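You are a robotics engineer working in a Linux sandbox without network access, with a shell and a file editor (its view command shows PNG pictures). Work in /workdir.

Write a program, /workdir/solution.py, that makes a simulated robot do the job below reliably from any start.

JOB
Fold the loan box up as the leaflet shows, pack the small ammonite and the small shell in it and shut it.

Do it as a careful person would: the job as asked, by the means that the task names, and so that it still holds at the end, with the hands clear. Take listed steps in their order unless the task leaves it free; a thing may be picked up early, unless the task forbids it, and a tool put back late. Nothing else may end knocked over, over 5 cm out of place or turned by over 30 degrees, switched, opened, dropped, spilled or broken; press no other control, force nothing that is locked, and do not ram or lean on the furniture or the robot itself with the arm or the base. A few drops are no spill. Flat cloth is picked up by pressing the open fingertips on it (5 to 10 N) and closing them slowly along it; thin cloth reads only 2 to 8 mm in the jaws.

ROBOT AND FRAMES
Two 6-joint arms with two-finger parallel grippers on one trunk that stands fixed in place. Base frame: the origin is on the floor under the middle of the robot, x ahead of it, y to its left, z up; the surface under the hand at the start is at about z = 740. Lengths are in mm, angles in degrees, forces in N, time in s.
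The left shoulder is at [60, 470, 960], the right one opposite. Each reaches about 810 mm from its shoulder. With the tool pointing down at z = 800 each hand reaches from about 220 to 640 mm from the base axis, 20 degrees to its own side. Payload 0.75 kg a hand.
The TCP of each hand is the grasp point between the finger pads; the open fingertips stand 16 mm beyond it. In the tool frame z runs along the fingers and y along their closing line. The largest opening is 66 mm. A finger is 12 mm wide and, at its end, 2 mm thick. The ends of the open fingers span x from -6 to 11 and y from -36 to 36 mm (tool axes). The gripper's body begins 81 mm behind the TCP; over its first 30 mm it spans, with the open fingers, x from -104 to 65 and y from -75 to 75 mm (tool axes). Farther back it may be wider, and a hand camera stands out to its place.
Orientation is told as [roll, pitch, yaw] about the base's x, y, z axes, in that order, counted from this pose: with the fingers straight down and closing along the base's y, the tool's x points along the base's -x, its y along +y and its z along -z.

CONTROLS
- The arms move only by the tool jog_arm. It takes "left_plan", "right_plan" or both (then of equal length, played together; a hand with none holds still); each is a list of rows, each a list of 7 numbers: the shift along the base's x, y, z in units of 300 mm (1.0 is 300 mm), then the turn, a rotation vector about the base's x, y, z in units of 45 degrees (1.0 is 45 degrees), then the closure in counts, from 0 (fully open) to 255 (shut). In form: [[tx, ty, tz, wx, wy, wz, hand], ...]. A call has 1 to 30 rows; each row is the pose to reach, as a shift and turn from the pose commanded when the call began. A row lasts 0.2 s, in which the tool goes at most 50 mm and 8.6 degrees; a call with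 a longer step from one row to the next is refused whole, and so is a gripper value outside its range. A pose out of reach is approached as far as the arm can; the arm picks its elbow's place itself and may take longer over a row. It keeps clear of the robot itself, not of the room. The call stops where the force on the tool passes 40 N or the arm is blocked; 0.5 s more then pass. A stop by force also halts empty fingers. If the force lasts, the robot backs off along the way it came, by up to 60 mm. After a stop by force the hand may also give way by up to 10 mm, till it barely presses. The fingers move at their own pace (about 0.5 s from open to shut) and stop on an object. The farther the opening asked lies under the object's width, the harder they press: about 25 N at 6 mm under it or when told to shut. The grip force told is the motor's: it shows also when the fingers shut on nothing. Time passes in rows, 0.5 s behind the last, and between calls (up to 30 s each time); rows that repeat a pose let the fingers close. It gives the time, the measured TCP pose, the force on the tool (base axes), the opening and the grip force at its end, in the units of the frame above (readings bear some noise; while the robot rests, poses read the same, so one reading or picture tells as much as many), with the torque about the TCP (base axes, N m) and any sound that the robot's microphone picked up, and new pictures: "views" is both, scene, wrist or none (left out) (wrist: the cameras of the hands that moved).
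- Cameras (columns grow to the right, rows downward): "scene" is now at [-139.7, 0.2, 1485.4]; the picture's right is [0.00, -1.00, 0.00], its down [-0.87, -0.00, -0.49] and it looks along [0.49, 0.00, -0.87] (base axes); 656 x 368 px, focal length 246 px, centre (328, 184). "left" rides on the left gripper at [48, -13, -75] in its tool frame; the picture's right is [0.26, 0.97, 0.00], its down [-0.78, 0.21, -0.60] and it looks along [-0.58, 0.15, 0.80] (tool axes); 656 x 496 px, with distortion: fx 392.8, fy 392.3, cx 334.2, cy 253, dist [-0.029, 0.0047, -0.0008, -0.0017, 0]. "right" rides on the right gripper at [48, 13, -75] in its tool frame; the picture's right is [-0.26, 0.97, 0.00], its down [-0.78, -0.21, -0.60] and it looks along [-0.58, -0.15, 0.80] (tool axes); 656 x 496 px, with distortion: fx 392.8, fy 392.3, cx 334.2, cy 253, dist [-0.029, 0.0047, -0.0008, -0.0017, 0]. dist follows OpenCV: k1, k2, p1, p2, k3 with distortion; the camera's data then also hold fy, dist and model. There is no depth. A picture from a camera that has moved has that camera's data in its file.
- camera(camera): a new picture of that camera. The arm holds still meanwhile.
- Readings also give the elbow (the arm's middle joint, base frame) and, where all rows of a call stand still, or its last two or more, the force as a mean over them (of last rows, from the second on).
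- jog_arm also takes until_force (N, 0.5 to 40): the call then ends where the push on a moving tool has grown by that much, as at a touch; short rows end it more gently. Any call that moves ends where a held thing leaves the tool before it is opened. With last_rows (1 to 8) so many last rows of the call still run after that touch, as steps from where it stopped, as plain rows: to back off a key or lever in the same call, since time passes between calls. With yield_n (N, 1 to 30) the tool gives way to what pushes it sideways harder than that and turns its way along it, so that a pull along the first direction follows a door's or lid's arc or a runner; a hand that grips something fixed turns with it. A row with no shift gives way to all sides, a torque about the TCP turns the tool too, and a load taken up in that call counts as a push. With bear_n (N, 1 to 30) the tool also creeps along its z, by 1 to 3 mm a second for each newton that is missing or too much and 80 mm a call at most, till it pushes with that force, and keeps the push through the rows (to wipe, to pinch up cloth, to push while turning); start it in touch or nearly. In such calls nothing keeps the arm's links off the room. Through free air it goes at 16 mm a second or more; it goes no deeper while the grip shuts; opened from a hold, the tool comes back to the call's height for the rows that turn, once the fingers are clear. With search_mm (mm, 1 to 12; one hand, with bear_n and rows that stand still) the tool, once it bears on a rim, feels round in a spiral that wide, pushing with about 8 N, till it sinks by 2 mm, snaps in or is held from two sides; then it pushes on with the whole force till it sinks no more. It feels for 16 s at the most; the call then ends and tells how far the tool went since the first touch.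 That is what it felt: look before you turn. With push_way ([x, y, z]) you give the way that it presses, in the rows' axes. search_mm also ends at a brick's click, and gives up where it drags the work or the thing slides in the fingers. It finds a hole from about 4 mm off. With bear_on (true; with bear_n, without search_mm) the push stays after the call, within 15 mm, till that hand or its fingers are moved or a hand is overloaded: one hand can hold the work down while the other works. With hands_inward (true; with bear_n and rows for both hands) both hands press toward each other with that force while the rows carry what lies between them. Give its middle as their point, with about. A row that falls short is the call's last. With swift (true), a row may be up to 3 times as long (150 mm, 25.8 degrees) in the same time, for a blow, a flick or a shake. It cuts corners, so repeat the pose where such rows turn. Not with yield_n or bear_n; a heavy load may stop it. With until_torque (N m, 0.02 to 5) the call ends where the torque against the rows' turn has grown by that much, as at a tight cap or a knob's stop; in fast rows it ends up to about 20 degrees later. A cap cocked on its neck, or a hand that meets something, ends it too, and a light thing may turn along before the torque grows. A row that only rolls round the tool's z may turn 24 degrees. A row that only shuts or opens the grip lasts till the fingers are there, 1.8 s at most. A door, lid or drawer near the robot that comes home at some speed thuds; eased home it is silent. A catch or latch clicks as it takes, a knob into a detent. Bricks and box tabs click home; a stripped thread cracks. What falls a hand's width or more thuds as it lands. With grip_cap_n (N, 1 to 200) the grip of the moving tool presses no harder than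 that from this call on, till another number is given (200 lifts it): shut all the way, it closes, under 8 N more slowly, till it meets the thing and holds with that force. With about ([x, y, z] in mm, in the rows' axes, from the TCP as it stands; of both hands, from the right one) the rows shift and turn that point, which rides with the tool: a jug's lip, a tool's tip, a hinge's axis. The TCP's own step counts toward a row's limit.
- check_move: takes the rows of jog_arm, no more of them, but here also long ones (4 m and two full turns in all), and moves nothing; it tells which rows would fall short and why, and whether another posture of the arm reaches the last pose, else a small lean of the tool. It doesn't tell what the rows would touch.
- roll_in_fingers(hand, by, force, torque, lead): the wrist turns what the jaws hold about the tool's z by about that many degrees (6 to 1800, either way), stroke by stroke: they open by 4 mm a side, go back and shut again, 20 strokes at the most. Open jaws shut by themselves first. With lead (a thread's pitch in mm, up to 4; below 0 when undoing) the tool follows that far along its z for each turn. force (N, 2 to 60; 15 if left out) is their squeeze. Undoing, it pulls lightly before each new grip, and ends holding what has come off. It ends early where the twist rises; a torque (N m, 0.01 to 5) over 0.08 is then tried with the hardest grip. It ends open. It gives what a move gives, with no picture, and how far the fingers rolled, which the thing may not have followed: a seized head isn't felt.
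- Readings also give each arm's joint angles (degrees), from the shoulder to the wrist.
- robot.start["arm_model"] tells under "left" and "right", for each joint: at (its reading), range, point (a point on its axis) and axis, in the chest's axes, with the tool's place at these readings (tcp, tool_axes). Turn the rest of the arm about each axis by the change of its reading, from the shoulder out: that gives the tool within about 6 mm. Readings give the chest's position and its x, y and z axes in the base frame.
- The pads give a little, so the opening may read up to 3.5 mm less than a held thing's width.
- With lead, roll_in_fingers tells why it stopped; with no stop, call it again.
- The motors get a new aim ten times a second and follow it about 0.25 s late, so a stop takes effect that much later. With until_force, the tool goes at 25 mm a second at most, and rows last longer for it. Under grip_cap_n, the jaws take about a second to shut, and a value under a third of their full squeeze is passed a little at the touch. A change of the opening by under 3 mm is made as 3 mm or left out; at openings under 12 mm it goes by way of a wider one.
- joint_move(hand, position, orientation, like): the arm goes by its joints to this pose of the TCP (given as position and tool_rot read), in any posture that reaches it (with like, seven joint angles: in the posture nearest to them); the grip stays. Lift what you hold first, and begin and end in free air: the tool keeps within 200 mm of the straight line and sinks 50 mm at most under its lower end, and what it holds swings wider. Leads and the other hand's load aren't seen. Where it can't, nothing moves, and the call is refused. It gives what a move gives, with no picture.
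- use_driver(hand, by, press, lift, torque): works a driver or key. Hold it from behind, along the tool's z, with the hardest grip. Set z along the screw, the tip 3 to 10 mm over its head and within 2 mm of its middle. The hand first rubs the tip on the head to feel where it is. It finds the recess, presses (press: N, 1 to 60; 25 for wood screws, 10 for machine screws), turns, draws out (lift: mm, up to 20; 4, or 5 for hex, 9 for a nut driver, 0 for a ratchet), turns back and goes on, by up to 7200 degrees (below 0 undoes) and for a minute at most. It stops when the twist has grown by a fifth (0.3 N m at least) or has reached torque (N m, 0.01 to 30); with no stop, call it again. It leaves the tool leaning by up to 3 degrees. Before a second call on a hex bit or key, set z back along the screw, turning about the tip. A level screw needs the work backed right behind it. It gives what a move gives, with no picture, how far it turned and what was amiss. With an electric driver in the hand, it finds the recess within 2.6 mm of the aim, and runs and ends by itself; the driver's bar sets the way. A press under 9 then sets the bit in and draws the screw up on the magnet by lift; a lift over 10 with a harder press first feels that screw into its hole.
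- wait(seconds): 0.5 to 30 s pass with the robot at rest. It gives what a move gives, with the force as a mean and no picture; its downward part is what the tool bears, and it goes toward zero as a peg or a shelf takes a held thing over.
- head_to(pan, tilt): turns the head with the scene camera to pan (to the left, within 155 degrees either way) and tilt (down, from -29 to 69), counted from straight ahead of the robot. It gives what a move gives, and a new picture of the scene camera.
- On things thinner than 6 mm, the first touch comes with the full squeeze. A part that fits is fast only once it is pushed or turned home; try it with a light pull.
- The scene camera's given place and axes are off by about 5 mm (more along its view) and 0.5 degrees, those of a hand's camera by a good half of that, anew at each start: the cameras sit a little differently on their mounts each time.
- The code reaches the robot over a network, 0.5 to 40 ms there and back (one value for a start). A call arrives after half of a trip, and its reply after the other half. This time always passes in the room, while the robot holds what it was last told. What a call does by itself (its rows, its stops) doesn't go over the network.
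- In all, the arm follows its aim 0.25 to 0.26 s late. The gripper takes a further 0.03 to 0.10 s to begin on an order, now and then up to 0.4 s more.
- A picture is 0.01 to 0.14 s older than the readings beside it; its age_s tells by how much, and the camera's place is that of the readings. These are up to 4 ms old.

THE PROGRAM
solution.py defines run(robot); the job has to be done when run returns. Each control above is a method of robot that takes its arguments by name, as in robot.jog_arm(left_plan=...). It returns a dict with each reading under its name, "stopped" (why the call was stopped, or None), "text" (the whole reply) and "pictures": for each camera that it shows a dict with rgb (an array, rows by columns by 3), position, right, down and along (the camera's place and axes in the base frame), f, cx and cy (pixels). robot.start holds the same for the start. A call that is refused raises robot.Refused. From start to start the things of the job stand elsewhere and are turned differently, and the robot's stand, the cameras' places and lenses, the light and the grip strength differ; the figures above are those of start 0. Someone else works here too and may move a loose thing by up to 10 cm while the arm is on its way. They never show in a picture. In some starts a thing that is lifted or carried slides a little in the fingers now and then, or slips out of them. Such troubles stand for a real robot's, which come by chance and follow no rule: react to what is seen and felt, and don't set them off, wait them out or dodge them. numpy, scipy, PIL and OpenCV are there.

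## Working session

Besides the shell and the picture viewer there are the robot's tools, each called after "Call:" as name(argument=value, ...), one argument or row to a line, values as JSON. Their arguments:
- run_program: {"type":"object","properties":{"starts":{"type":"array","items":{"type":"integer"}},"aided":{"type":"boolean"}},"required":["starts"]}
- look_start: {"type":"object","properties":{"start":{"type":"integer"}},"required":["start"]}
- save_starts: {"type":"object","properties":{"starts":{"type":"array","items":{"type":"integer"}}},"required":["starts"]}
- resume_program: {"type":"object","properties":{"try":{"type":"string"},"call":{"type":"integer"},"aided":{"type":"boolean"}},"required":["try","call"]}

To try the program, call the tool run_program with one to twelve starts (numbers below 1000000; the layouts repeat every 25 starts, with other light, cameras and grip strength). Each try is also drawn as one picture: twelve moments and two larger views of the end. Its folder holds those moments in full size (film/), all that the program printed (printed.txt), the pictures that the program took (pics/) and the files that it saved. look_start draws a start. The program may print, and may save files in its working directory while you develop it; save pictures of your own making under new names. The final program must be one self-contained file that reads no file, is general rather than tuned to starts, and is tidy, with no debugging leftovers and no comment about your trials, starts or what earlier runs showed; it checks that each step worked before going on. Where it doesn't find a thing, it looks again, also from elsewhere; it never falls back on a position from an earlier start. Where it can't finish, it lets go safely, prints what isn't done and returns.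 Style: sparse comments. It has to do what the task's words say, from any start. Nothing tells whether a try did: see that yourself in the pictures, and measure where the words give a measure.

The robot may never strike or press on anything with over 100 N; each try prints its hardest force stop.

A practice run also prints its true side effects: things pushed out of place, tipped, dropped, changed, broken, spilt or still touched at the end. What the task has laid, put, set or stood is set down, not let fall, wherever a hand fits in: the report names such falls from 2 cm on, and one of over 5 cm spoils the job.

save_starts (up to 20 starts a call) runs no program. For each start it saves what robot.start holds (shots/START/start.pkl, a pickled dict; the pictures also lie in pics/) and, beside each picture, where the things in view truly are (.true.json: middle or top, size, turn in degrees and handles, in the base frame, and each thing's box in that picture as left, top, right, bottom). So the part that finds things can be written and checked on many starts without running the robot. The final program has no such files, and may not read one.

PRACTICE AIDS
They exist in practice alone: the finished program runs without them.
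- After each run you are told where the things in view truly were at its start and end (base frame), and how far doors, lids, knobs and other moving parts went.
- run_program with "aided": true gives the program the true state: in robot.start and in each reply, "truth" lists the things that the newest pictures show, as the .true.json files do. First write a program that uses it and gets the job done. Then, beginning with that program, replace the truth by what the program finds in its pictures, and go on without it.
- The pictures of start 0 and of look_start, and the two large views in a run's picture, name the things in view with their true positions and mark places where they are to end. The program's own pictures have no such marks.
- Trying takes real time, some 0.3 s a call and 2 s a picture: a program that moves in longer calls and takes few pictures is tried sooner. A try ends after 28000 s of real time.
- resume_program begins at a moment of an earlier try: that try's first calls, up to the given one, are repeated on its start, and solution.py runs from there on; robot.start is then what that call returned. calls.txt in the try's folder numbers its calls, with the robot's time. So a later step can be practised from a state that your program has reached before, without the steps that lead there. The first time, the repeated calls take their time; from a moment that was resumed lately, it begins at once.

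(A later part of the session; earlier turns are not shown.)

```bash
cd /workdir; sed -n 420,621p src/g_job.py; cat src/f_hands.py
```

```text
                world.assume_folds({"front": (65, 20), "top": (40, 20), "inner": (70, 15)})
            self.see("left", (0, -30), ["front"], ["top", "inner"], 76)
            if world.angle("front") >= 82:
                world.assume_folds(WALL_STANDING)
                if self.rig.clicks > clicks:
                    return

    # ------------------------------------------------------------ lid

    def raise_wings(self):
        """The wings are to stand upright; the flap is to keep the spring with which it holds the lid shut."""
        self.arrange(NEAR_PLACE, LID_Y)
        self.fold("near wing", (-32, 174, 24, 30, 1), 160, 88, 3.5, 18, 1, -8)
        self.fold("flap", (0, 148, 24, 30, 1), 96, 45, 3, 0, tilt=14)
        self.arrange(FAR_PLACE, LID_Y)
        self.fold("far wing", (32, 174, 24, 30, 1), 160, 88, 3.5, 25, 1, 8)

    def stow(self, fossil, others, seat):
        """Carries a fossil low to the nearest wall, lifts it over and sets it on the floor of the box."""
        taken = self.pick(fossil, others)
        if not taken:
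            return False
        hand, fossil = taken
        held, (origin, axes) = self.rig.goal[hand], self.world.box()
        closing, source = held.R[:, 1] @ axes, (fossil - origin) @ axes
        turn = np.arctan(closing[0] / closing[1])
        out = -Y if source[1] < -HALF_Y - 30 else X * np.sign(source[0])
        wall = np.abs(out) @ (HALF_X, HALF_Y, 0) - out @ seat

        def over(off, z):
            middle = self.on_box(*seat + out * off + Z * (z + FOSSIL_HEIGHT / 2))
            return Pose(middle + rot(Z * turn) @ (held.p - fossil), rot(Z * turn) @ held.R, 0)

        if not self.reaches(hand, over(0, 0)):
            turn -= np.pi * np.sign(turn)
        self.rig.move(hand, held.shifted(Z * 25), over(wall + 66, 25), over(wall + 39, 60), over(wall - 41, 60),
                      over(0, 35), step=20)
        self.set_down(hand, over(0, CARD / 2))
        return True

    def nudge(self, fossil, seat):
        """Slides a fossil over the floor of the box under the fingertips."""
        R, top = posture(-Y, 10, X, 1), fossil[2] + FOSSIL_HEIGHT / 2
        a, b = (touching(R, vec(*point[:2], top), gap=8) for point in (fossil, self.on_box(*seat)))
        self.travel("left", a.shifted(Z * 10))
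        self.rig.push("left", a, *(s.shifted(push=-4 * Z) for s in (a, a, b)), b, b.shifted(Z * 40), step=5)

    def contents(self):
        """Where the fossils in the box lie, as seen from straight above."""
        self.see("left")
        self.travel("left", self.facing("left", posture(-Y, 26, X, 1), self.on_box(0, 0), 250, 0.19))
        view = self.rig.view("left")
        self.take_in(view)
        return find_packed(self.world, view)[:2]

    def free_seat(self, fossil, packed):
        """The seat farthest from the fossil that is packed, else the nearest."""
        return max(SEATS, key=lambda seat: min((np.linalg.norm(self.on_box(*seat) - other) for other in packed),
                                               default=-np.linalg.norm(self.on_box(*seat) - fossil)))

    def pack(self):
        """The fossils are to lie clear of the walls, along which the wings and the flap go down."""
        self.arrange(FAR_PLACE, LID_Y, (0, -HALF_Y))
        count = 0
        for _ in retries(10, "a fossil is not in the box"):
            loose = self.fossils(2 - count) if count < 2 else []
            packed = self.contents()
            origin, axes = self.world.box()
            astray = [fossil for fossil in packed if (np.abs((fossil - origin) @ axes)[:2] > (47, 27)).any()]
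            count = len(packed)
            loose = sorted(loose[:2 - count], key=lambda fossil: -np.linalg.norm(fossil - shoulder("left")))
            with self.attempt():
                if astray:
                    self.nudge(astray[0], self.free_seat(astray[0], [f for f in packed if f is not astray[0]]))
                elif count == 2:
                    return
                elif loose:
                    count += self.stow(loose[0], packed + loose[1:], self.free_seat(loose[0], packed))

    def lift_lid(self):
        """Lifts the lid by its flap, so that it stays a little off the table."""
        world, rig = self.world, self.rig
        self.secure("left", (0, 45, 18, 25, 1), (0, 185), ["flap"])
        crease, flap = Crease(world, "back"), world.angle("flap")
        R = posture(X, 0, crease.out)

        def at(angle, gap=0.0, pull=0.0):
            return pinching(crease.turned(R, flap - 90 + 0.95 * angle), crease.at(WALL + LID, angle) + 12 * crease.ray(flap + angle),
                            pull * (crease.ray(angle) + 0.3 * crease.ray(angle + 90)), gap)

        self.travel("right", at(0, 30).shifted(45 * crease.ray(flap)))
        rig.move("right", at(0, 30), step=12)
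        rig.settle("right", 1.5)
        if rig.grip("right", 0) > 0.8:
            rig.play({"right": [at(angle, pull=min(4, 1 + angle)) for angle in range(0, 40, 3)]}, free=False)
            rig.robot.wait(seconds=5)
            rig.play({"right": [at(angle) for angle in range(36, 15, -4)]}, free=False)
        self.withdraw("right")
        world.assume_fold("back", 14, 8)
        self.see("right", (0, 140), ["back"])

    def swing_lid(self):
        """While the left hand holds the front wall, a right fingertip swings the lid over and keeps it there."""
        world, rig = self.world, self.rig
        self.hold("left", 0, -70, 16, 25, 1, WALL + CARD / 2)
        crease, back, lid = Crease(world, "back"), world.angle("back"), world.angle("lid")
        rig.push("left", self.brace(4 * crease.out))

        def behind(back, lid, r=108, force=1.2, lean=45):
            R, slope = posture(-crease.out, lean, crease.axis), back + lid
            point = crease.at(WALL, back) + r * crease.ray(slope) - crease.ray(slope + 90) * CARD / 2
            corner = R @ vec(np.interp(slope, (120, 150), TIP_X), 0, TIP_Z)
            return Pose(point - corner, R, 0, force * crease.ray(slope + 90))

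        if back < 30:
            self.travel("right", behind(4, 0, 185, 0))
            rig.move("right", behind(4, 0, 130, 0), behind(6, 0, 120, 0), behind(20, 0, 118), step=12)
        else:
            self.travel("right", behind(back - 12, lid, force=0))
        rig.push("right", *(behind(angle, max(lid, 5), 114) for angle in range(30, 81, 10) if angle > back),
                 *(behind(90, angle) for angle in range(10, 51, 10) if angle > lid), behind(89, max(lid, 50)), step=12)
        (_, holding), self.holder = self.holder, None
        rig.push("left", holding.shifted(), holding.shifted(Z * 10 - crease.out * 15), holding.shifted(Z * 15 - crease.out * 110), step=12)
        rig.push("right", behind(90, 57, 100, lean=42), behind(90, 66, 100, lean=40), behind(90, 66, 66, 2, 56), step=6)
        world.assume_folds({"back": (90, 1), "lid": (68, 4), "flap": (world.angle("flap"), 6)})

    def tuck_flap(self):
        """The left hand takes the lid's corner and squeezes the flap in; the right one backs the box meanwhile."""
        world, rig = self.world, self.rig
        self.see("left", (0, -30), check=["lid", "flap"])
        crease, start, R = Crease(world, "back"), world.angle("flap"), rig.goal["right"].R

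        def on_lid(lid, r, off=0.0):
            return crease.at(WALL, 90) + r * crease.ray(90 + lid) - (CARD / 2 + off) * crease.ray(180 + lid)

        def corner(lid, flap, squeeze=0.0, down=0.0, off=(0, 0)):
            slope = 90 + lid + flap
            outer = on_lid(lid, LID, -CARD / 2) + 24 * crease.ray(slope) - (CARD / 2 + off[1]) * crease.ray(slope + 90)
            return spanning(on_lid(lid, LID - 22, off[0]), outer, crease.axis, squeeze * crease.ray(slope + 90) - down * Z)

        def backing(off, height=32, force=0.0):
            point = crease.at(height, 90) + crease.out * (CARD / 2 + off)
            return Pose(point - R @ vec(TIP_X[0], 0, TIP_Z), R, 0, -force * crease.out)

        def level_with_wall(lid, force):
            return spanning(on_lid(lid, LID - 24), on_lid(lid, LID - 24) - 32 * crease.out, crease.axis, -force * Z)

        self.travel("left", corner(66, start, off=(25, 25)).shifted(-8 * crease.out, 50))
        rig.move("left", corner(66, start, off=(3, 8)), step=8)
        rig.settle("left")
        rig.push("left", corner(67, start, down=1.2, off=(0, 3)))
        rig.move("right", rig.goal["right"].shifted(30 * (Z + crease.out)), backing(25, 80), backing(15), backing(2), step=15)
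        rig.settle("right")
        flaps = np.linspace(start, 103, 9)
        forces = np.interp(flaps, (55, 95), (0, 3.5))
        self.insist({"left": [corner(67, flap, force, 1.5) for flap, force in zip(flaps, forces)],
                     "right": [backing(0, force=force) for force in forces]})
        self.insist({"left": [corner(lid, 103 - (lid - 70) * 0.8, 3, 2.5) for lid in range(68, 78)]})
        self.insist({"left": rig.path("left", [level_with_wall(77, 2.5)], 6), "right": [backing(0), backing(3)]})
        self.insist({"left": [level_with_wall(lid, 3) for lid in range(78, 91, 2)] + [level_with_wall(90, 8)] * 2})
        rig.robot.wait(seconds=8)
        rig.push("left", level_with_wall(90, 0), level_with_wall(90, 0).shifted(Z * 40), step=6)
        rig.move("right", backing(40, 45), backing(90, 120))

    def press_lid(self):
        self.hold("left", 0, -45, 10, 25, 1, WALL + CARD)
        self.rig.robot.wait(seconds=8)
        self.let_go()

    def shut(self):
        world = self.world
        for _ in retries(6, "the lid does not stay shut"):
            with self.attempt():
                if world.angle("back") < 8:
                    self.lift_lid()
                    continue
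                if world.angle("back") > 80 and world.angle("lid") > 74:
                    self.press_lid()
                else:
                    self.swing_lid()
                    self.tuck_flap()
            world.assume_folds({"back": (80, 20), "lid": (80, 20), "flap": (85, 2)})
            self.see("left", measure=["back", "lid"], enough=85)
            if world.angle("back") > 84 and world.angle("lid") > 85:
                return
            if world.angle("lid") <= 74:
                world.assume_fold("flap", 54, 6)


def run(robot):
    job = Job(robot)
    steps = job.steps()
    try:
        while steps:
            steps[0][1]()
            steps.pop(0)
    except (Trouble, robot.Refused) as trouble:
        print(f"Stopped: {trouble}. Not done: " + "; ".join(name for name, _ in steps) + ".")
    with suppress(Trouble, robot.Refused):
        if steps:
            job.release()
        job.park(*HANDS)
# ---------------------------------------------------------------- getting about

OTHER = {"left": "right", "right": "left"}
INWARD = {"left": -Y, "right": Y}
PARKED = {"left": Pose((300, 430, 960), DOWN), "right": Pose((300, -430, 960), DOWN)}
BLANK_MIDDLE = vec(0, 56, 0)
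BLANK_SPOTS = [*((0, y) for y in (-150, -95, -30, 30, 95, 150, 210, 265)),
               *((x, y) for x in (-105, 105) for y in (-95, 0, 95)),
               *((x, y) for x in (-55, 55) for y in (-145, 150, 220))]
TRAY_SPOTS = [(0, 30), (0, 200)]


def level(direction):
    return unit(direction * (1, 1, 0))


def retries(count, failure):
    """Numbers the attempts at something, and gives up after the last."""
    yield from range(count)
    raise Trouble(failure)


class Hands:
    """What the two hands do at every step: travel, look, hold the box down and shift it."""

    def __init__(self, robot):
        self.rig = Rig(robot)
        self.world = self.rig.world
        self.random = np.random.default_rng(0)
        self.holder = None

    def on_box(self, x, y, z=CARD / 2):
        origin, axes = self.world.box()
        return origin + axes @ vec(x, y, z)

    def reaches(self, hand, pose):
        q = self.world.joints(hand, pose.p, pose.R)
        return (JOINT_LOW < q).all() and (q < JOINT_HIGH).all()

    def fits(self, hand, pose):
        return self.reaches(hand, pose) and room_for(pose) > 20 and hands_apart(pose, self.rig.goal[OTHER[hand]]) > 20

    def travel(self, hand, pose):
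        """Goes up, across and down to a pose; by way of the arm's own side if the other hand is near."""
        frames = list(self.world.frames().values())
        top = max(TABLE + 55, *((solid @ frames[i][0][2]).max() + frames[i][1][2] for i, solid in SOLIDS))
        a, b = (s.shifted(Z * max(0, top + 45 - s.p[2])) for s in (self.rig.goal[hand], pose))
        other = self.rig.goal[OTHER[hand]]
        for aside in (0, 80, 160):
            c, d = (s.shifted(-INWARD[hand] * aside) for s in (a, b))
            if all(hands_apart(s, other) > 15 for s in self.rig.between(hand, c, d, 40)[:-1]):
                break
        self.rig.move(hand, *((a, c, d, b, pose) if aside else (a, b, pose)), step=40)

    def park(self, *hands):
        for hand in hands:
            if np.linalg.norm(self.rig.goal[hand].p - PARKED[hand].p) > 20:
                self.travel(hand, PARKED[hand])

    def withdraw(self, hand):
        """Opens the fingers a little and draws them back along their length."""
        goal = self.rig.goal[hand]
        gap = min(OPEN, self.rig.pose(hand).gap + 14)
        self.rig.push(hand, goal.shifted(gap=gap), goal.shifted(gap=gap), goal.shifted(gap=gap),
                      goal.shifted(Z * 15 - goal.R[:, 2] * 35, gap), step=12, grip_cap_n=200)

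    def release(self):
        self.holder = None
        for hand in HANDS:
            with suppress(Stopped):
                self.withdraw(hand)

    @contextmanager
    def attempt(self):
        """After a move that the robot ended early, both hands let go."""
        try:
            yield
        except Stopped:
            self.release()

    def take_in(self, view, hinges=()):
        """Fits the box to a view: near where it should be, else farther off, else with other angles."""
        world = self.world
        known = world.x.copy(), world.P.copy()
        for spread, reach, give in ((5, 30, 2.9), (50, 130, 2.9), (10, 50, 12)):
            world.assume_box(spread)
            for name in HINGES:
                if name not in hinges:
                    world.assume_fold(name, world.angle(name), give if world.angle(name) > 3 else give / 10)
            if world.update(view, reach):
                return True
            world.x, world.P = known[0].copy(), known[1].copy()
        return False

    def facing(self, hand, R, point, distance, raised=0.05):
        """The pose in which the hand's camera sees a point a little above the gap between the fingers."""
        eye, axes = self.world.mount[hand]
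        return Pose(point - R @ (eye + distance * unit(axes[:, 2] - raised * axes[:, 1])), R)

    def see(self, hand, spot=(0, 0), measure=(), check=(), enough=180):
        """Looks at a spot of the box, from other sides if need be, till the box and the hinges to measure are found."""
        world, found = self.world, False
        for turn, distance in ((0, 330), (50, 330), (-50, 330), (0, 430), (90, 380), (-90, 380)):
            heading = rot(Z * rad(turn)) @ INWARD[hand]
            pose = self.facing(hand, posture(heading, 0, np.cross(Z, heading)), self.on_box(*spot), distance)
            if not self.fits(hand, pose):
                continue
            self.travel(hand, pose)
            found |= self.take_in(self.rig.view(hand), (*measure, *check))
            if found and all(world.doubt(name) < max(3, (world.angle(name) - enough) / 2) for name in measure):
                return
        if not found and not self.take_in(self.rig.view("scene"), (*measure, *check)):
            raise Trouble("the box is not to be seen")

    def calibrate(self, hand, count):
        """Looks at the flat blank in many postures, from which the arm's and the camera's errors follow."""
        poses, joints = [], []
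        for _ in range(4000):
            spot = self.on_box(*self.random.uniform((-40, -100), (40, 200)))
            toward = rot(Z * self.random.uniform(-1.2, 1.2)) @ level(spot - shoulder(hand))
            R = posture(toward, self.random.uniform(0, 42), np.cross(Z, toward)) @ rot(Z * self.random.uniform(-3, 3))
            pose = self.facing(hand, R, spot, self.random.uniform(190, 330), 0.15)
            if unit(pose.p + R @ self.world.mount[hand][0] - spot)[2] > 0.65 and 840 < pose.p[2] < 1000 and pose.p[0] > 280 and self.fits(hand, pose):
                poses.append(pose)
                joints.append(self.world.joints(hand, pose.p, pose.R))
            if len(poses) == 80:
                break
        joints, chosen = np.array(joints) * (2, 2, 1, 1, 2, 1), [0]
        while len(chosen) < min(count, len(poses)):
            chosen.append(np.linalg.norm(joints[:, None] - joints[chosen], axis=2).min(1).argmax())
        seen = 0
        for i in sorted(chosen, key=lambda i: joints[i, 5]):
            self.travel(hand, poses[i])
            view = self.rig.view(hand)
            seen += self.world.update(view, 60) or self.take_in(view)
        self.park(hand)
        return seen

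    def hold(self, hand, x, y, force, lean=40, camera=-1, z=CARD / 2, gap=20):
        """Presses a spot of the box onto the table; tells whether the hand had to move for that."""
        pose = touching(posture(INWARD[hand], lean, X, camera), self.on_box(x, y, z), gap=gap)
        if self.holder and np.linalg.norm(self.rig.pose(hand).p - pose.p) < 15:
            return False
        self.let_go()
        self.make_way(hand, pose)
        self.travel(hand, pose.shifted(Z * 6))
        self.rig.settle(hand, 1.5)
        self.holder = hand, pose.shifted(push=-force * Z)
        self.rig.push(*self.holder, step=3)
        self.rig.rest(hand)
        return True

    def secure(self, hand, holding, *looking):
        """Holds the box down, and sees with the other hand that it lies under the fingers as meant."""
        for _ in retries(4, "the box does not stay under the fingers"):
            if not self.hold(hand, *holding):
                return
            self.see(OTHER[hand], *looking)

    def brace(self, force):
        """The holding hand's row for taking up a push of the working hand."""
        hand, pose = self.holder
        return pose.shifted(push=pose.push + force)

    def let_go(self):
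        if self.holder:
            hand, pose = self.holder
            self.holder = None
            self.rig.push(hand, pose.shifted(), *[pose.shifted(Z * 2, 12)] * 2, pose.shifted(Z * 30, 12))

    def make_way(self, hand, pose):
        """Sends the other hand to its own side if it is near where this one is to go."""
        other = self.rig.goal[OTHER[hand]]
        if min(hands_apart(other, pose.shifted(Z * up)) for up in (0, 80, 160)) < 50:
            self.travel(OTHER[hand], other.shifted(-INWARD[OTHER[hand]] * 150 + Z * 30))

    def arrange(self, x, y, supported=(0, 0), spots=TRAY_SPOTS, lean=20):
        """Drags the box to (x, y), lid to the right; farther right if its `supported` point would be off the mat."""
        self.let_go()
        point = vec(x, y, TABLE) - (*supported, 0)
        if self.world.margin(point) < 5:
            y -= next((shift for shift in range(0, 150, 5) if self.world.margin(point - shift * Y) > 10), 0)
        for n in retries(9, "the box does not follow the fingers"):
            error = vec(x, y, np.pi) - self.world.x[PLANAR]
            error[2] = wrap(error[2])
            if (np.abs(error) < vec(7, 12, rad(4)) * max(1, n / 4)).all():
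                return
            with self.attempt():
                self.drag(*self.plan_drag(error, spots, lean), 5.5 + 0.5 * n)
            self.see("right", (0, 40))

    def plan_drag(self, error, spots, lean):
        """Two fingertips' places on the box, for as much of the way as both hands reach."""
        start = self.world.x[PLANAR]
        middles = [vec(*pose[:2], TABLE + CARD) + rot(Z * pose[2]) @ BLANK_MIDDLE for pose in (start, start + error)]

        def carried(spot, share):
            middle = middles[0] + (middles[1] - middles[0]) * share
            return middle + rot(Z * (start[2] + error[2] * share)) @ (vec(*spot, 0) - BLANK_MIDDLE)

        def tracks(hand, share):
            for spot in spots:
                points = np.array([carried(spot, share * s) for s in np.linspace(0, 1, 5)])
                if points[:, 0].min() <= 265 or self.world.margin(points).min() < 8:
                    continue
                toward = level(points[2] - shoulder(hand) + INWARD[hand] * 400)
                for less in (0, 10, 20):
                    R = posture(toward, lean - less, np.cross(Z, toward)) @ rot(Z * SIDE[hand] * np.pi / 2)
                    poses = [touching(R, point) for point in points]
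                    if all(self.reaches(hand, s) and room_for(s) > 12 for s in poses):
                        yield points, poses
                        break

        def worth(pair):
            (a, _), (b, _) = pair
            stretch = max(np.linalg.norm(p - shoulder(hand), axis=1).max() for p, hand in zip((a, b), HANDS))
            return min(np.linalg.norm(a[0] - b[0]), 200) - 0.5 * stretch

        for share in (1, 0.6, 0.35, 0.2):
            rights = list(tracks("right", share))
            for (_, left), (_, right) in sorted(((a, b) for a in tracks("left", share) for b in rights),
                                                key=worth, reverse=True):
                if min(map(hands_apart, left, right)) > 25 and (left[0].p - right[0].p)[1] > 0:
                    return {"left": left, "right": right}, (*carried((0, 0), share)[:2], start[2] + error[2] * share)
        raise Trouble("the box is out of reach")

    def drag(self, tracks, end, pull):
        rig = self.rig
        for hand, track in tracks.items():
            self.make_way(hand, track[0])
            self.travel(hand, track[0].shifted(Z * 6))
            rig.settle(hand, 2)
        count = 1 + int(max(np.linalg.norm(t[-1].p - t[0].p) for t in tracks.values()) / 28)
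        rows = {}
        for hand, track in tracks.items():
            push = pull * level(track[-1].p - track[0].p) - 10 * Z
            rows[hand] = [track[0].shifted(Z * 3), track[0], *(track[0].shifted(push=-f * Z) for f in (5, 10, 10)),
                          *(a.toward(b, (k + 1) / count).shifted(push=push)
                            for a, b in zip(track, track[1:]) for k in range(count)),
                          *(track[-1].shifted(push=-f * Z) for f in (10, 5, 0)),
                          *(track[-1].shifted(Z * up) for up in (5, 15, 35))]
        rig.play(rows, free=False)
        self.world.assume_box(8, end)
```

```bash
cd /workdir; cat src/a_kin.py src/b_box.py src/d_rig.py src/e_space.py
```

```text
"""Folds the loan box, packs the two fossils and shuts it. Lengths in mm, forces in N."""
import re
from contextlib import contextmanager, suppress

import cv2
import numpy as np
from scipy.ndimage import map_coordinates
from scipy.spatial.transform import Rotation

TABLE = 740.0
HANDS = ("left", "right")
X, Y, Z = np.eye(3)
rad, deg = np.radians, np.degrees


class Trouble(Exception):
    """A step cannot be finished."""


def vec(*v):
    return np.array(v, float)


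def unit(v):
    return v / np.linalg.norm(v, axis=-1, keepdims=True)


def rot(w):
    return cv2.Rodrigues(np.asarray(w, float))[0]


def rotvec(R):
    return Rotation.from_matrix(R).as_rotvec()


def angle_between(A, B):
    return np.arccos(np.clip(((A * B).sum() - 1) / 2, -1, 1))


def wrap(a):
    return (a + np.pi) % (2 * np.pi) - np.pi


# ---------------------------------------------------------------- kinematics

SIDE = {"left": -1, "right": 1}
UPPER_ARM, ELBOW_BEND, FOREARM, HAND = 305.94, np.arctan2(60, 300), 300.0, 199.7
WRIST_TO_TOOL = np.array([[0, 0, 1.0], [0, 1, 0], [-1, 0, 0]])
DOWN = np.diag([-1.0, 1, -1])


def shoulder(hand):
    return vec(60, -470 * SIDE[hand], 960)


def chain(hand, q):
    """TCP, tool axes, and a point on and the direction of each joint's axis."""
    s, top = SIDE[hand], shoulder(hand)
    waist = rot(Z * s * q[0])
    elbow = top + waist @ rot(Y * (q[1] + ELBOW_BEND)) @ Z * UPPER_ARM
    fore = waist @ rot(Y * (q[1] + q[2] - np.pi / 2))
    wrist = elbow + fore[:, 0] * FOREARM
    rolled = fore @ rot(X * s * q[3])
    pitched = rolled @ rot(Y * q[4])
    R = pitched @ rot(X * s * q[5]) @ WRIST_TO_TOOL
    points = np.array([top, top, elbow, wrist, wrist, wrist])
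    axes = np.array([s * Z, waist[:, 1], waist[:, 1], s * fore[:, 0], rolled[:, 1], s * pitched[:, 0]])
    return wrist + R[:, 2] * HAND, R, points, axes


def forward(hand, q):
    return chain(hand, q)[:2]


def inverse(hand, p, R):
    """Joint angles for a pose; beyond reach, those of the stretched arm."""
    s = SIDE[hand]
    d = p - R[:, 2] * HAND - shoulder(hand)
    azimuth, span = np.arctan2(d[1], d[0]), min(np.linalg.norm(d), UPPER_ARM + FOREARM - 0.1)
    lift = np.arccos((UPPER_ARM ** 2 + span ** 2 - FOREARM ** 2) / (2 * UPPER_ARM * span))
    bend = np.arccos((UPPER_ARM ** 2 + FOREARM ** 2 - span ** 2) / (2 * UPPER_ARM * FOREARM))
    q1 = np.arctan2(np.hypot(d[0], d[1]), d[2]) - lift - ELBOW_BEND
    q2 = np.pi - bend + ELBOW_BEND
    M = (rot(Z * azimuth) @ rot(Y * (q1 + q2 - np.pi / 2))).T @ R @ WRIST_TO_TOOL.T
    return vec(s * azimuth, q1, q2, s * np.arctan2(M[1, 0], -M[2, 0]),
               np.arccos(np.clip(M[0, 0], -1, 1)), s * np.arctan2(M[0, 1], M[0, 2]))


def jacobian(hand, q):
    p, _, points, axes = chain(hand, q)
    return np.vstack([np.cross(axes, p - points).T, axes.T])


def weight_torques(hand, q):
    _, R, points, axes = chain(hand, q)
    links = ((0.8, points[1:3].mean(0), 2), (0.75, points[2:4].mean(0), 3), (0.9, points[3] + R @ vec(-15, 0, 90), 6))
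    return sum((axes * np.cross(at - points, -9.81e-3 * kg * Z)).sum(1) * (np.arange(6) < n) for kg, at, n in links)


def read_pose(reply, hand):
    R = Rotation.from_euler("xyz", reply[hand + "_tool_rot"], degrees=True).as_matrix() @ DOWN
    return vec(*reply[hand + "_position"]), R


def tool_axes(pointing, closing):
    z = unit(vec(*pointing))
    y = unit(vec(*closing) - z * (z @ closing))
    return np.column_stack([np.cross(y, z), y, z])


# ---------------------------------------------------------------- the box
# Box frame: origin in the middle of the floor panel, x to its near side, y to its lid.

CARD = 3.0
HALF_X, HALF_Y, WALL, RIM, LID = 81.5, 69.1, 49.1, 6.7, 128.0
FRONT_TOP, INNER_TOP, INNER_END = -118.2, -124.9, -172.3
LID_ROOT, LID_END, FLAP_END = 118.1, 246.1, 287.9
EAR_ROOT, WING_ROOT, WING_END = 65.7, 77.1, 118.4


class Panel:
    """A part of the flat blank, made of convex pieces and hinged to its parent at `pivot`."""

    def __init__(self, parent, pivot, outward, *pieces):
        self.parent = parent
        self.pivot = vec(*pivot, 0)
        self.outward = vec(*outward, 0)
        self.axis = np.cross(self.outward, Z)
        self.solids = [np.array([(*p, z) for z in (-CARD / 2, CARD / 2) for p in piece]) for piece in pieces]
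        self.bounds = self.solids[0].min(0), self.solids[0].max(0)
        self.span = ((self.solids[0] - self.pivot) @ self.outward).max()


def box_panels():
    def both(*half):
        return [*half, *((-x, y) for x, y in reversed(half))]

    tabs = [[(s * x, y) for x in (29, 61) for y in (INNER_END + 1, INNER_END - 3)] for s in (1, -1)]
    panels = {
        "floor": Panel(None, (0, 0), (0, 0), both((HALF_X, -HALF_Y), (HALF_X, HALF_Y))),
        "front": Panel("floor", (0, -HALF_Y), (0, -1), both((83.2, -HALF_Y), (83.2, FRONT_TOP))),
        "top": Panel("front", (0, FRONT_TOP), (0, -1), both((79.2, FRONT_TOP), (78.9, INNER_TOP))),
        "inner": Panel("top", (0, INNER_TOP), (0, -1), both((78.9, INNER_TOP), (76.1, INNER_END)), *tabs),
        "back": Panel("floor", (0, HALF_Y), (0, 1), both((81.7, HALF_Y), (81.7, LID_ROOT))),
        "lid": Panel("back", (0, LID_ROOT), (0, 1), both((77.9, LID_ROOT), (77.9, LID_END))),
        "flap": Panel("lid", (0, LID_END), (0, 1), both((72.8, LID_END), (60.8, FLAP_END))),
    }
    side = [(HALF_X, -66.3), (130.9, -66.3), (130.9, 66.3), (HALF_X, 66.3)]
    wing = [(WING_ROOT, 124.9), (85.4, 126.6), (93.7, 132.2), (102.2, 141.6), (110.6, 154.7),
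            (WING_END, 170.3), (WING_END, 224.6), (WING_ROOT, 240.7)]
    for s, name in ((1, "near"), (-1, "far")):
        panels[name + " side"] = Panel("floor", (s * HALF_X, 0), (s, 0), np.multiply(side, (s, 1)))
        for t, end, reach in ((-1, "front", 125.9), (1, "back", 122.7)):
            ear = [(85, EAR_ROOT), (85, reach), (119, reach), (129, reach - 20.2), (129, EAR_ROOT)]
            panels[f"{name} {end} ear"] = Panel(name + " side", (s * 106.7, t * EAR_ROOT), (0, t),
                                                np.multiply(ear, (s, t)))
        panels[name + " wing"] = Panel("lid", (s * WING_ROOT, 182.3), (s, 0), np.multiply(wing, (s, 1)))
    return panels


PANELS = box_panels()
HINGES = [name for name in PANELS if name != "floor"]
SOLIDS = [(i, solid) for i, panel in enumerate(PANELS.values()) for solid in panel.solids]


def panel_frames(angles, origin, axes):
    """For each panel, (R, t) that takes a point of the flat blank to where it is."""
    frames = {"floor": (axes, origin)}
    for name, angle in zip(HINGES, angles):
        panel = PANELS[name]
        R, t = frames[panel.parent]
        fold = rot(panel.axis * angle)
        frames[name] = (R @ fold, t + R @ (panel.pivot - fold @ panel.pivot))
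    return frames


def cast(points, eye):
    """Where the eye's rays through the points meet the table."""
    return eye + (points - eye) * (eye[2] - TABLE) / np.maximum(eye[2] - points[..., 2:], 20)


def shadows(frames, eye):
    """For each convex piece: its panel's number, and its outline as the eye sees it, on the blank and on the table."""
    frames, pieces = list(frames.values()), []
    for i, solid in SOLIDS:
        shadow = cast(solid @ frames[i][0].T + frames[i][1], eye)
        order = cv2.convexHull(shadow[:, :2].astype(np.float32), returnPoints=False)[:, 0]
        pieces.append((i, solid[order], shadow[order]))
    return pieces


def outline(frames, eye):
    """Points where the eye sees the box against the table: their panel, place on the blank, and outward direction."""
    owner, spots, normals, fences = [], [], [], []
    for i, corners, shadow in shadows(frames, eye):
        outward = unit(np.cross(np.roll(shadow, -1, 0) - shadow, Z) + 1e-9)
        fences.append((outward, (outward * shadow).sum(1)))
        for a, b, normal in zip(corners, np.roll(corners, -1, 0), outward):
            count = int((np.linalg.norm(b - a) - 2) / 3)
            spots += [a + (b - a) * (k + 1) / (count + 1) for k in range(count)]
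            owner += [i] * count
            normals += [normal] * count
    owner, spots, normals = map(np.array, (owner, spots, normals))
    beside = cast(place(frames, owner, spots), eye) + normals * vec(0.1, 3, 6)[:, None, None]
    free = np.all([((beside @ outward.T - offsets).max(2) > 0).all(0) for outward, offsets in fences], 0)
    return owner[free], spots[free], normals[free]


def place(frames, owner, spots):
    R, t = map(np.array, zip(*frames.values()))
    return np.einsum("nij,nj->ni", R[owner], spots) + t[owner]


# ---------------------------------------------------------------- moving

OPEN = 66.0
TIP_Z, TIP_X = 16.2, (-1.5, 8.5)
STIFFNESS = vec(110, 240, 220, 30, 90, 20)  # N m per radian
JOINT_LOW, JOINT_HIGH = rad([-100, -60, 24, -150, 14, -168]), rad([100, 67, 165, 150, 118, 168])
JOINT_PLAY = rad([60, 2.7, 10, 20, 7, 6])


class Stopped(Trouble):
    """The robot ended a move early."""


class Pose:
    """Where a hand is truly to be, with its opening and the force it is to exert."""

    def __init__(self, p, R, gap=OPEN, push=(0, 0, 0)):
        self.p, self.R, self.gap, self.push = vec(*p), R, gap, vec(*push)

    def shifted(self, by=(0, 0, 0), gap=None, push=(0, 0, 0)):
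        return Pose(self.p + by, self.R, self.gap if gap is None else gap, push)

    def toward(self, other, share):
        return Pose(self.p + (other.p - self.p) * share, rot(rotvec(other.R @ self.R.T) * share) @ self.R,
                    self.gap + (other.gap - self.gap) * share, self.push + (other.push - self.push) * share)


class Servo:
    """Learns how far each joint of an arm lags its command by friction and weight, and commands that much more."""

    def __init__(self, hand, reply):
        self.hand = hand
        self.q = inverse(hand, *read_pose(reply, hand))
        self.friction, self.sag, self.trim = rad([0.2, 0.7, 0.48, 0.17, 0.15, 0.35]), rad([0, 0.16, 0.14, 0.7, 0, 0.7]), np.zeros(6)
        self.P = np.diag(np.r_[np.zeros(6), rad([0.08, 0.2, 0.15, 0.08, 0.1, 0.12]), rad([0, 0.04, 0.08, 0.4, 0.3, 0.5]), np.zeros(6)] ** 2)
        self.way, self.sliding, self.learnt_at = np.zeros(6), np.zeros(6), self.q
        self.aim = self.likely_aim(reply)
        self.P[:6, :6] = np.diag(np.r_[3, 3, 4, rad([0.5, 0.5, 0.5])] ** 2)

    def likely_aim(self, reply):
        """The command under which the arm stands where it does and bears the load that it reads."""
        J = jacobian(self.hand, self.q)
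        load = J[:3].T @ reply[self.hand + "_contact_force"] / 1000 + J[3:].T @ reply[self.hand + "_ft_torque"]
        return forward(self.hand, self.q - load / STIFFNESS - self.sag * weight_torques(self.hand, self.q))

    def reset(self, aim):
        self.aim, self.way, self.sliding = aim, np.zeros(6), np.zeros(6)
        self.P[:6, :] = self.P[:, :6] = 0
        self.P[:6, :6] = np.diag(np.r_[3, 3, 6, rad([0.7, 0.7, 0.7])] ** 2)

    def commands(self, joints, poses, at):
        """What to command, row by row, to pass through these joint angles."""
        aims = []
        self.sliding = np.zeros(6)
        for q, pose in zip(joints, poses):
            moves = np.abs(q - at) > rad(0.06)
            self.way = np.where(moves, np.sign(q - at), self.way)
            self.sliding = np.where(moves, np.where(self.sliding * self.way < 0, 0, self.sliding) + q - at, self.sliding)
            at = np.where(moves, q, at)
            load = jacobian(self.hand, q)[:3].T @ pose.push / 1000 / STIFFNESS
            aim = q + self.way * self.friction - self.sag * weight_torques(self.hand, q) + self.trim + load
            aim = np.clip(aim, JOINT_LOW - JOINT_PLAY, JOINT_HIGH + JOINT_PLAY)
            aims.append(Pose(*forward(self.hand, aim), pose.gap))
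        return aims

    def rows(self, aims):
        p, R = self.aim
        return [[*((a.p - p) / 300).tolist(), *(deg(rotvec(a.R @ R.T)) / 45).tolist(),
                 float(np.clip(255 * (1 - a.gap / OPEN), 0, 255))] for a in aims]

    def learn(self):
        """Takes in where a move through free air ended."""
        (p, R), q = self.aim, self.q
        weight, moved = weight_torques(self.hand, q), min(1.0, np.linalg.norm(q - self.learnt_at))
        self.learnt_at = q
        self.trim *= 1 - moved
        fade = np.r_[np.ones(18), np.full(6, 1 - moved)]
        self.P = self.P * fade * fade[:, None] + np.diag(np.r_[np.zeros(18), np.full(6, rad(0.1) ** 2 * (2 * moved + 0.05))])
        commanded = inverse(self.hand, p, R)
        turn = np.eye(6)
        turn[3:, 3:] = R
        use = np.abs(self.sliding) > rad(0.1)
        H = np.hstack([-np.linalg.pinv(jacobian(self.hand, commanded)) @ turn, np.diag(self.way), -np.diag(weight), np.eye(6)])[use]
        miss = (commanded - q - self.way * self.friction + self.sag * weight - self.trim)[use]
        spread = H @ self.P @ H.T
        noise = rad(0.08) ** 2
        noise = noise + np.maximum(0, miss ** 2 / 4 - np.diag(spread) - noise)
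        gain = self.P @ H.T @ np.linalg.inv(spread + np.diag(noise))
        change = gain @ miss
        self.P = self.P - gain @ H @ self.P
        self.aim = p + change[:3], R @ rot(change[3:6])
        self.friction = np.maximum(self.friction + change[6:12], rad(0.03))
        self.sag, self.trim = self.sag + change[12:18], self.trim + change[18:]


class Rig:
    """The robot, moved in true coordinates."""

    def __init__(self, robot):
        self.robot, self.reply, self.clicks = robot, robot.start, 0
        self.world = World(robot.start)
        self.greys = {camera: [View(camera, robot.start, robot.start).grey] for camera in SLOT}
        self.servo = {hand: Servo(hand, robot.start) for hand in HANDS}
        self.goal = {hand: self.pose(hand) for hand in HANDS}

    def pose(self, hand):
        return Pose(*self.world.tool(hand, self.servo[hand].q), self.reply[hand + "_finger_gap"])

    def play(self, paths, free=True, **options):
        """Plays one pose per row, for one hand or both; `free` tells that the last pose touches nothing."""
        count, aims = max(map(len, paths.values())), {}
        for hand, path in paths.items():
            servo, path = self.servo[hand], path + path[-1:] * (count - len(path))
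            last, *joints = [self.world.joints(hand, s.p, s.R) for s in (self.goal[hand], *path)]
            aims[hand] = servo.commands(joints, path, servo.q if free else last)
            self.goal[hand] = path[-1]
        while any(aims.values()):
            aims = self.short_rows(aims)
            done = self.send({hand: some[:30] for hand, some in aims.items()}, options)
            aims = {hand: some[done:] for hand, some in aims.items()}
        for hand in paths if free else ():
            self.servo[hand].learn()

    def short_rows(self, aims):
        """Divides the steps that are too long for one row."""
        rows, last = {hand: [] for hand in aims}, [Pose(*self.servo[hand].aim, aims[hand][0].gap) for hand in aims]
        for row in zip(*aims.values()):
            n = 1 + int(max(max(np.linalg.norm(b.p - a.p) / 49, deg(angle_between(a.R, b.R)) / 8.4)
                            for a, b in zip(last, row)))
            for hand, a, b in zip(aims, last, row):
                rows[hand] += [a.toward(b, (k + 1) / n) for k in range(n)]
            last = row
        return rows

    def send(self, aims, options):
        """One call of the robot; tells how many of its rows were run."""
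        self.reply = self.robot.jog_arm(**{hand + "_plan": self.servo[hand].rows(aims[hand]) for hand in aims}, **options)
        text, stopped = self.reply["text"], self.reply["stopped"]
        self.clicks += text.count("click")
        short = dict(re.findall(r"(left|right) hand out of reach.*?row (\d+)", text))
        done = min(*map(int, short.values()), *map(len, aims.values()), 30)
        for hand, servo in self.servo.items():
            servo.q = inverse(hand, *read_pose(self.reply, hand))
            if stopped or hand in short:
                servo.reset(servo.likely_aim(self.reply))
            elif hand in aims:
                servo.aim = aims[hand][done - 1].p, aims[hand][done - 1].R
        if stopped:
            self.goal = {hand: self.pose(hand) for hand in HANDS}
            raise Stopped(stopped)
        return done

    def between(self, hand, a, b, step):
        """Rows along a straight line, turning the tool the way the joints can."""
        qa, qb = self.world.joints(hand, a.p, a.R), self.world.joints(hand, b.p, b.R)
        turns = [forward(hand, qa + (qb - qa) * s)[1] for s in np.linspace(0, 1, 5)]
        turn = sum(np.linalg.norm(rotvec(A @ B.T)) for A, B in zip(turns, turns[1:]))
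        n = int(max(1, np.ceil(np.linalg.norm(b.p - a.p) / step), np.ceil(deg(turn) / min(5.5, step / 2)), np.ceil(abs(b.gap - a.gap) / 22)))
        poses = [a.toward(b, (i + 1) / n) for i in range(n)]
        if turn > rad(45):
            for i, pose in enumerate(poses):
                pose.R = self.world.tool(hand, qa + (qb - qa) * (i + 1) / n)[1]
        return poses

    def path(self, hand, poses, step):
        return [s for a, b in zip([self.goal[hand], *poses], poses) for s in self.between(hand, a, b, step)]

    def move(self, hand, *poses, step=30.0, **options):
        self.play({hand: self.path(hand, poses, step)}, **options)

    def push(self, hand, *poses, step=8.0, **options):
        self.move(hand, *poses, step=step, free=False, **options)

    def grip(self, hand, gap, rows=5, **options):
        """Opens or shuts the fingers on the spot, and tells their opening."""
        goal = self.goal[hand]
        self.play({hand: [goal.shifted(gap=gap, push=goal.push)] * rows}, free=False, **options)
        return self.pose(hand).gap

    def rest(self, hand):
        """Stops pushing against the joints' friction, which would add to the force read."""
        self.servo[hand].way[:] = 0
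        self.push(hand, self.goal[hand])

    def settle(self, hand, within=0.8):
        for _ in range(4):
            if np.linalg.norm(self.pose(hand).p - self.goal[hand].p) < within:
                break
            self.play({hand: [self.goal[hand]]})

    def view(self, name, reply=None):
        view = View(name, reply or self.robot.camera(camera=name), self.reply, np.median(self.greys[name]))
        self.greys[name].append(view.grey)
        return view


def tip(R, gap=0.0, finger=0):
    """From the TCP to the lowest corner of a fingertip (finger: its sign along the tool's y)."""
    share = np.clip(0.5 - 3 * R[2, 0], 0, 1)
    return R @ vec(TIP_X[0] + (TIP_X[1] - TIP_X[0]) * share, finger * gap / 2, TIP_Z)


def touching(R, point, push=(0, 0, 0), gap=0.0, outward=None):
    """The pose with the fingertips at a point; with `outward`, only the finger that lies that way."""
    finger = 0 if outward is None else np.sign(R[:, 1] @ outward)
    return Pose(point - tip(R, gap, finger), R, gap, push)


def pinching(R, point, push=(0, 0, 0), gap=0.0):
    """The pose with a point midway between the ends of the fingers."""
    return Pose(point - R @ vec(np.mean(TIP_X), 0, TIP_Z), R, gap, push)


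def spanning(a, b, across, push):
    """The pose, square to a line across, with one fingertip at each of two points."""
    pointing = np.cross(a - b, across)
    R = tool_axes(-pointing * np.sign(pointing[2]), a - b)
    return pinching(R if R[0, 0] < 0 else R * (-1, -1, 1), (a + b) / 2, push, np.linalg.norm(a - b))


def posture(toward, lean, closing, camera=-1):
    """Tool axes for fingers that point down and lean toward a direction; the camera is behind (-1) or ahead (1)."""
    R = tool_axes(toward * np.sin(rad(lean)) - Z * np.cos(rad(lean)), closing)
    return R if R[:, 0] @ toward * camera > 0 else R * (-1, -1, 1)


# ---------------------------------------------------------------- keeping clear

class Blocks:
    """Boxes, given by opposite corners in one frame."""

    def __init__(self, corners, origin=np.zeros(3), axes=np.eye(3)):
        corners = np.array(corners, float).reshape(-1, 2, 3)
        self.middle, self.half = corners.mean(1), np.abs(corners[:, 1] - corners[:, 0]) / 2
        self.origin, self.axes = origin, axes

    def distance(self, points):
        beyond = np.abs(((points - self.origin) @ self.axes)[:, None] - self.middle) - self.half
        return (np.linalg.norm(np.maximum(beyond, 0), axis=2) + np.minimum(beyond.max(2), 0)).min(initial=np.inf)


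BODY = [((-36, -78, -102), (28, 78, -71)), ((-112, -25, -135), (0, 25, -96)),
        ((28, -26, -100), (65, 26, -67)), ((-27, -27, -215), (27, 27, -100))]
FINGER = [((-3, 0, 2), (10, 6, 16)), ((-9, 0, -15), (14, 13, 2)), ((-18, 0, -32), (20, 20, -15)),
          ((-27, 0, -71), (27, 27, -32))]


def edge_points(corners, spacing=16):
    points = []
    for low, high in corners:
        lines = [np.linspace(a, b, int((b - a) / spacing) + 2) for a, b in zip(low, high)]
        grid = np.stack(np.meshgrid(*lines), -1).reshape(-1, 3)
        points.append(grid[((grid == low) | (grid == high)).sum(1) >= 2])
    return np.vstack(points)


BODY_POINTS, FINGER_POINTS = edge_points(BODY), edge_points(FINGER)


def hand_points(pose):
    finger = FINGER_POINTS + Y * pose.gap / 2
    return pose.p + np.vstack([BODY_POINTS, finger, finger * (1, -1, 1)]) @ pose.R.T


def hand_blocks(pose):
    finger = np.array(FINGER) + Y * pose.gap / 2
    return Blocks([*BODY, *finger, *finger * (1, -1, 1)], pose.p, pose.R)


def hands_apart(a, b):
    return min(hand_blocks(a).distance(hand_points(b)), hand_blocks(b).distance(hand_points(a)))


PLATFORM = Blocks([((-300, -560, 0), PLATFORM_EDGE + 560 * Y)])


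def room_for(pose):
    """How far a hand stays from the robot's platform and from the leaflet that leans back behind the work."""
    points = hand_points(pose)
    return min(PLATFORM.distance(points), (530 + 0.7 * (points[:, 2] - TABLE) - points[:, 0]).min())
```

```bash
cd /workdir; cat dev/harness.py; cat dev/e65.py; cat dev/f2.sh; cat dev/sm.py
```

```text
# ======== development harness
import pickle, time, traceback
np.set_printoptions(precision=1,suppress=True,linewidth=200)
TN={'front':'front wall','top':'wall top','inner':'inner wall','back':'back wall','flap':'lid flap','far wing':'left lid wing','near wing':'right lid wing'}
TN={n:'loan box '+TN.get(n,n.replace('near','right').replace('far','left')) for n in HINGES}
SHORT={n:(''.join(w[0] for w in n.split()).upper() if ' ' in n else n) for n in HINGES}
LOG=[]; BRIEF=[]
def note(*a): LOG.append(' '.join(map(str,a))); open('log.txt','a').write(LOG[-1]+'\n')
def brief(*a): note(*a); BRIEF.append(LOG[-1])
class Spy:
    def __init__(s,robot): s.r=robot; s.start=robot.start; s.Refused=robot.Refused; s.n=0; s.truth={}; s.old={}; s.see(robot.start); s.t=0; s.pics=0
    def see(s,r):
        for t in r.get('truth') or []: s.truth[t['name']]=t
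    def __getattr__(s,name):
        def f(**kw):
            r=getattr(s.r,name)(**kw); s.n+=1; s.see(r); s.t=r.get('time',s.t); s.pics+=bool(r.get('pictures'))
            odd=[l for l in r['text'].split('\n') if l and l!='taken' and not l.startswith(('left_','right_','time','chest','head','left joints','right joints','stops so far'))]
            if odd: brief(f'   [{s.n}]',' | '.join(odd)[:150])
            if name!='camera':
                fr=[x.name for x in traceback.extract_stack() if x.name not in ('play','send','move','push','f','run','grip','settle','checked','<lambda>')][-2:]
                extra=''
                for h in HANDS:
                    if h+'_plan' in kw and not TRACE.isdisjoint(fr):
                        p=JOB.rig.pose(h); p=Pose(*JOB.world.tool(h,inverse(h,*read_pose(r,h)))); o,B=JOB.world.box(); g=JOB.rig.goal[h]
                        extra+=f" {h[0]} tip{(p.p+p.R@vec(3.5,0,TIP_Z)-o)@B} e{(p.p-g.p)@B} F{vec(*r[h+'_contact_force'])@B} g{r[h+'_finger_gap']}/{g.gap:.0f} G{r[h+'_gripper_force']:.0f}"
                n=s.news()
                if FINE and all(TN[k] in s.truth for k in ('front','top','inner')):
                    a=[s.truth[TN[k]]['now'] for k in ('front','top','inner')]; c=rad(np.cumsum(a)); L=vec(49.1,6.7,50.4)
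                    if sum(a)>235: n+=f" <{a[0]:.1f} {a[1]:.1f} {a[2]:.1f} tab {-L@np.cos(c):.1f},{L@np.sin(c):.1f} G{r.get('left_gripper_force')}>"
                if n or extra: note(f'  {s.n}',fr[-1],n,extra)
            return r
        return f
    def now(s):
        d={SHORT[n]:round(s.truth[TN[n]]['now']) for n in HINGES if TN[n] in s.truth}
        t=s.truth.get('loan box')
        if t: d['box']=(int(t['centre'][0]),int(t['centre'][1]),int(t['yaw'])); d['tilt']=t['tilt']
        for k in ('ammonite','shell'):
            if 'small '+k in s.truth: d[k]=tuple(map(int,s.truth['small '+k]['centre']))
        return d
    def news(s):
        now=s.now(); ch={k:v for k,v in now.items() if np.abs(np.subtract(v,s.old.get(k,0))).max()>1.5}; s.old.update(ch)
        return ' '.join(f'{k}={v}'.replace(' ','') for k,v in ch.items())
def freeze(o):
    if type(o).__name__ in ('World','Servo','Pose','Rig','Job'): return ('@',type(o).__name__,{k:freeze(v) for k,v in o.__dict__.items() if k!='robot'})
    if isinstance(o,dict): return {k:freeze(v) for k,v in o.items()}
    if isinstance(o,(list,tuple)): return type(o)(map(freeze,o))
    return o
def thaw(o):
    if isinstance(o,tuple) and len(o)==3 and isinstance(o[0],str) and o[0]=='@':
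        c=globals()[o[1]]; n=c.__new__(c); n.__dict__.update({k:thaw(v) for k,v in o[2].items()}); return n
    if isinstance(o,dict): return {k:thaw(v) for k,v in o.items()}
    if isinstance(o,(list,tuple)): return type(o)(map(thaw,o))
    return o
_update=World.update; _view=View.__init__
def _v(s,name,reply,readings,grey=0.0):
    _view(s,name,reply,readings,grey); s.raw=(name,{'pictures':{name:reply['pictures'][name]}},{k:v for k,v in readings.items() if k.endswith(('position','tool_rot'))},grey)
View.__init__=_v
def _u(w,view,reach=0):
    before=freeze(w); before=pickle.loads(pickle.dumps(before)); w.quality=(0,0,0); ok=_update(w,view,reach); spy=JOB.rig.robot; t=spy.now(); text=''
    bad=not ok
    if ok and 'box' in t:
        text=f"box{w.x[PLANAR][:2]-t['box'][:2]} {deg(wrap(w.x[PLANAR][2]-rad(t['box'][2]))):.1f}"
    for n in HINGES:
        if ok and (abs(w.angle(n)-t.get(SHORT[n],w.angle(n)))>3 or w.doubt(n)>3 or before[2]['P'][FOLD[n],FOLD[n]]>rad(3)**2): text+=f" {SHORT[n]}={w.angle(n):.0f}~{w.doubt(n):.0f}({t.get(SHORT[n])})"
    note(f' see{spy.n}',view.name[0],reach,'ok' if ok else 'NO',*np.round(w.quality).astype(int),text)
    if KEEP or bad: pickle.dump((view.raw,before,reach,t),open(f'view{spy.n}_{reach}.pkl','wb'))
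    return ok
World.update=_u
_play=Rig.play
def checked(s,paths,*a,**k):
    for h,path in paths.items():
        o=s.goal[OTHER[h]]; qs=[s.world.joints(h,p.p,p.R) for p in path]; qs=np.array([q+jacobian(h,q)[:3].T@p.push/1000/STIFFNESS for q,p in zip(qs,path)])
        apart=min(hands_apart(p,o) for p in path[::2]) if len(paths)==1 else 99; plat=min(PLATFORM.distance(hand_points(p)) for p in path[::2])
        over=deg(np.maximum(JOINT_LOW-JOINT_PLAY-qs,qs-JOINT_HIGH-JOINT_PLAY).max(0))
        pts=np.vstack([edge_points([PANELS[n].bounds],8)@R.T+t for n,(R,t) in s.world.frames().items()]); card=min(Blocks(BODY,p.p,p.R).distance(pts) for p in path[::2]+path[-1:])
        if apart<0 or plat<2 or over.max()>0 or (card<CARDMIN and len(paths)==1): brief(f'  !{s.robot.n+1}',[x.name for x in traceback.extract_stack()][-4:-1],h,f'apart {apart:.0f} platform {plat:.0f} card {card:.0f}',*[f'q{i+1}+{v:.1f}' for i,v in enumerate(over) if v>0])
    return _play(s,paths,*a,**k)
Rig.play=checked
def save(name,i): pickle.dump((freeze(JOB),i,JOB.rig.robot.n,JOB.rig.robot.truth),open(f'{name}.pkl','wb')); brief('==',name,'call',JOB.rig.robot.n,f't={JOB.rig.robot.t:.0f}',*[f'{k}={v}'.replace(' ','') for k,v in JOB.rig.robot.now().items() if v and len(BRIEF)>=0 and SHOW])
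def run(robot):
    global JOB
    spy=Spy(robot); first=0
    if FROM:
        import glob
        options=[pickle.load(open(f,'rb')) for f in glob.glob('/workdir/runs/'+FROM+'.pkl')]
        state,first,spy.n,spy.truth=min(options,key=lambda o: np.abs(np.subtract(o[0][2]['rig'][2]['reply']['left_position'],robot.start['left_position'])).sum()+abs(o[0][2]['rig'][2]['reply']['time']-robot.start['time']))
        spy.see(robot.start); JOB=thaw(state); JOB.rig.robot=spy; JOB.rig.world=JOB.world; spy.news(); JOB.rig.__dict__.setdefault('greys',{c:[0.0] for c in SLOT}); JOB.world.__dict__.setdefault('margins',np.full((1,1),500.))
        if abs(JOB.rig.reply['time']-robot.start['time'])>3:
            JOB.rig.reply=robot.start; JOB.holder=None
            for h,sv in JOB.rig.servo.items(): sv.q=inverse(h,*read_pose(robot.start,h)); sv.way*=0; sv.reset(sv.likely_aim(robot.start)); JOB.rig.goal[h]=JOB.rig.pose(h)
    else: JOB=Job(spy)
    try:
        if 'experiment' in globals(): experiment(JOB)
        else:
            for i,(name,step) in enumerate(JOB.steps()):
                if first<=i<=UNTIL: step(); save(f's{i+1}',i+1)
            if UNTIL>20: JOB.park(*HANDS)
    except Exception as e:
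        brief('FAILED',traceback.format_exc()[-500:] if not isinstance(e,Trouble) else repr(e)); 
        try: save('end',first)
        except Exception: pass
    print('\n'.join(BRIEF[-TAIL:]))
CARDMIN=2; FINE=False; FROM=None; UNTIL=99; TRACE=set(); KEEP=False; SHOW=False; TAIL=12
def retries(count, failure):
    yield from range(1 if 'tabs' in failure else count)
    raise Trouble(failure)
def experiment(J):
    J.let_go(); J.lock_front(); save('s7',7)
sed 's/ r tip\[ *-\?[0-9]\.[0-9 ] \+[345][0-9].*//; s/  */ /g' /workdir/runs/$1/log.txt | grep -v "bend_rim l\|travel\|seat_tabs [r<]" | cut -c1-190
# usage: sm.py 051 : how often each action ran, refused views and odd replies
import sys,glob,re,collections
for d in sorted(glob.glob(f'/workdir/runs/{sys.argv[1]}_start*'),key=lambda d:int(d.split('start')[1])):
    try: L=open(d+'/log.txt').read().split('\n')
    except Exception: continue
    out=[];cur=[];prev=None
    for l in L:
        m=re.match(r'  (\d+) (\w+)',l)
        if l.startswith('=='): 
            c=collections.Counter(cur); out.append(l.split()[1]+':'+','.join(f'{k}{v if v>1 else ""}' for k,v in c.items())); cur=[]; prev=None
        elif l.startswith(' see'):
            if ' NO ' in l: cur.append('NO')
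            prev=None
        elif l.startswith('   ['): cur.append('click' if 'click' in l else '['+l.split('] ')[1][:40]+']')
        elif l.startswith('  !'): cur.append('!')
        elif l.startswith('FAILED'): cur.append(l[:80])
        elif m and m[2] in ('pry','sweep','turn_ear','bend_rim','seat_tabs','pick','stow','swing_lid','lift_lid','nudge','drag','press_lid') and m[2]!=prev: cur.append(m[2]); prev=m[2]
    print(d.split('/')[-1],' '.join(out))
```

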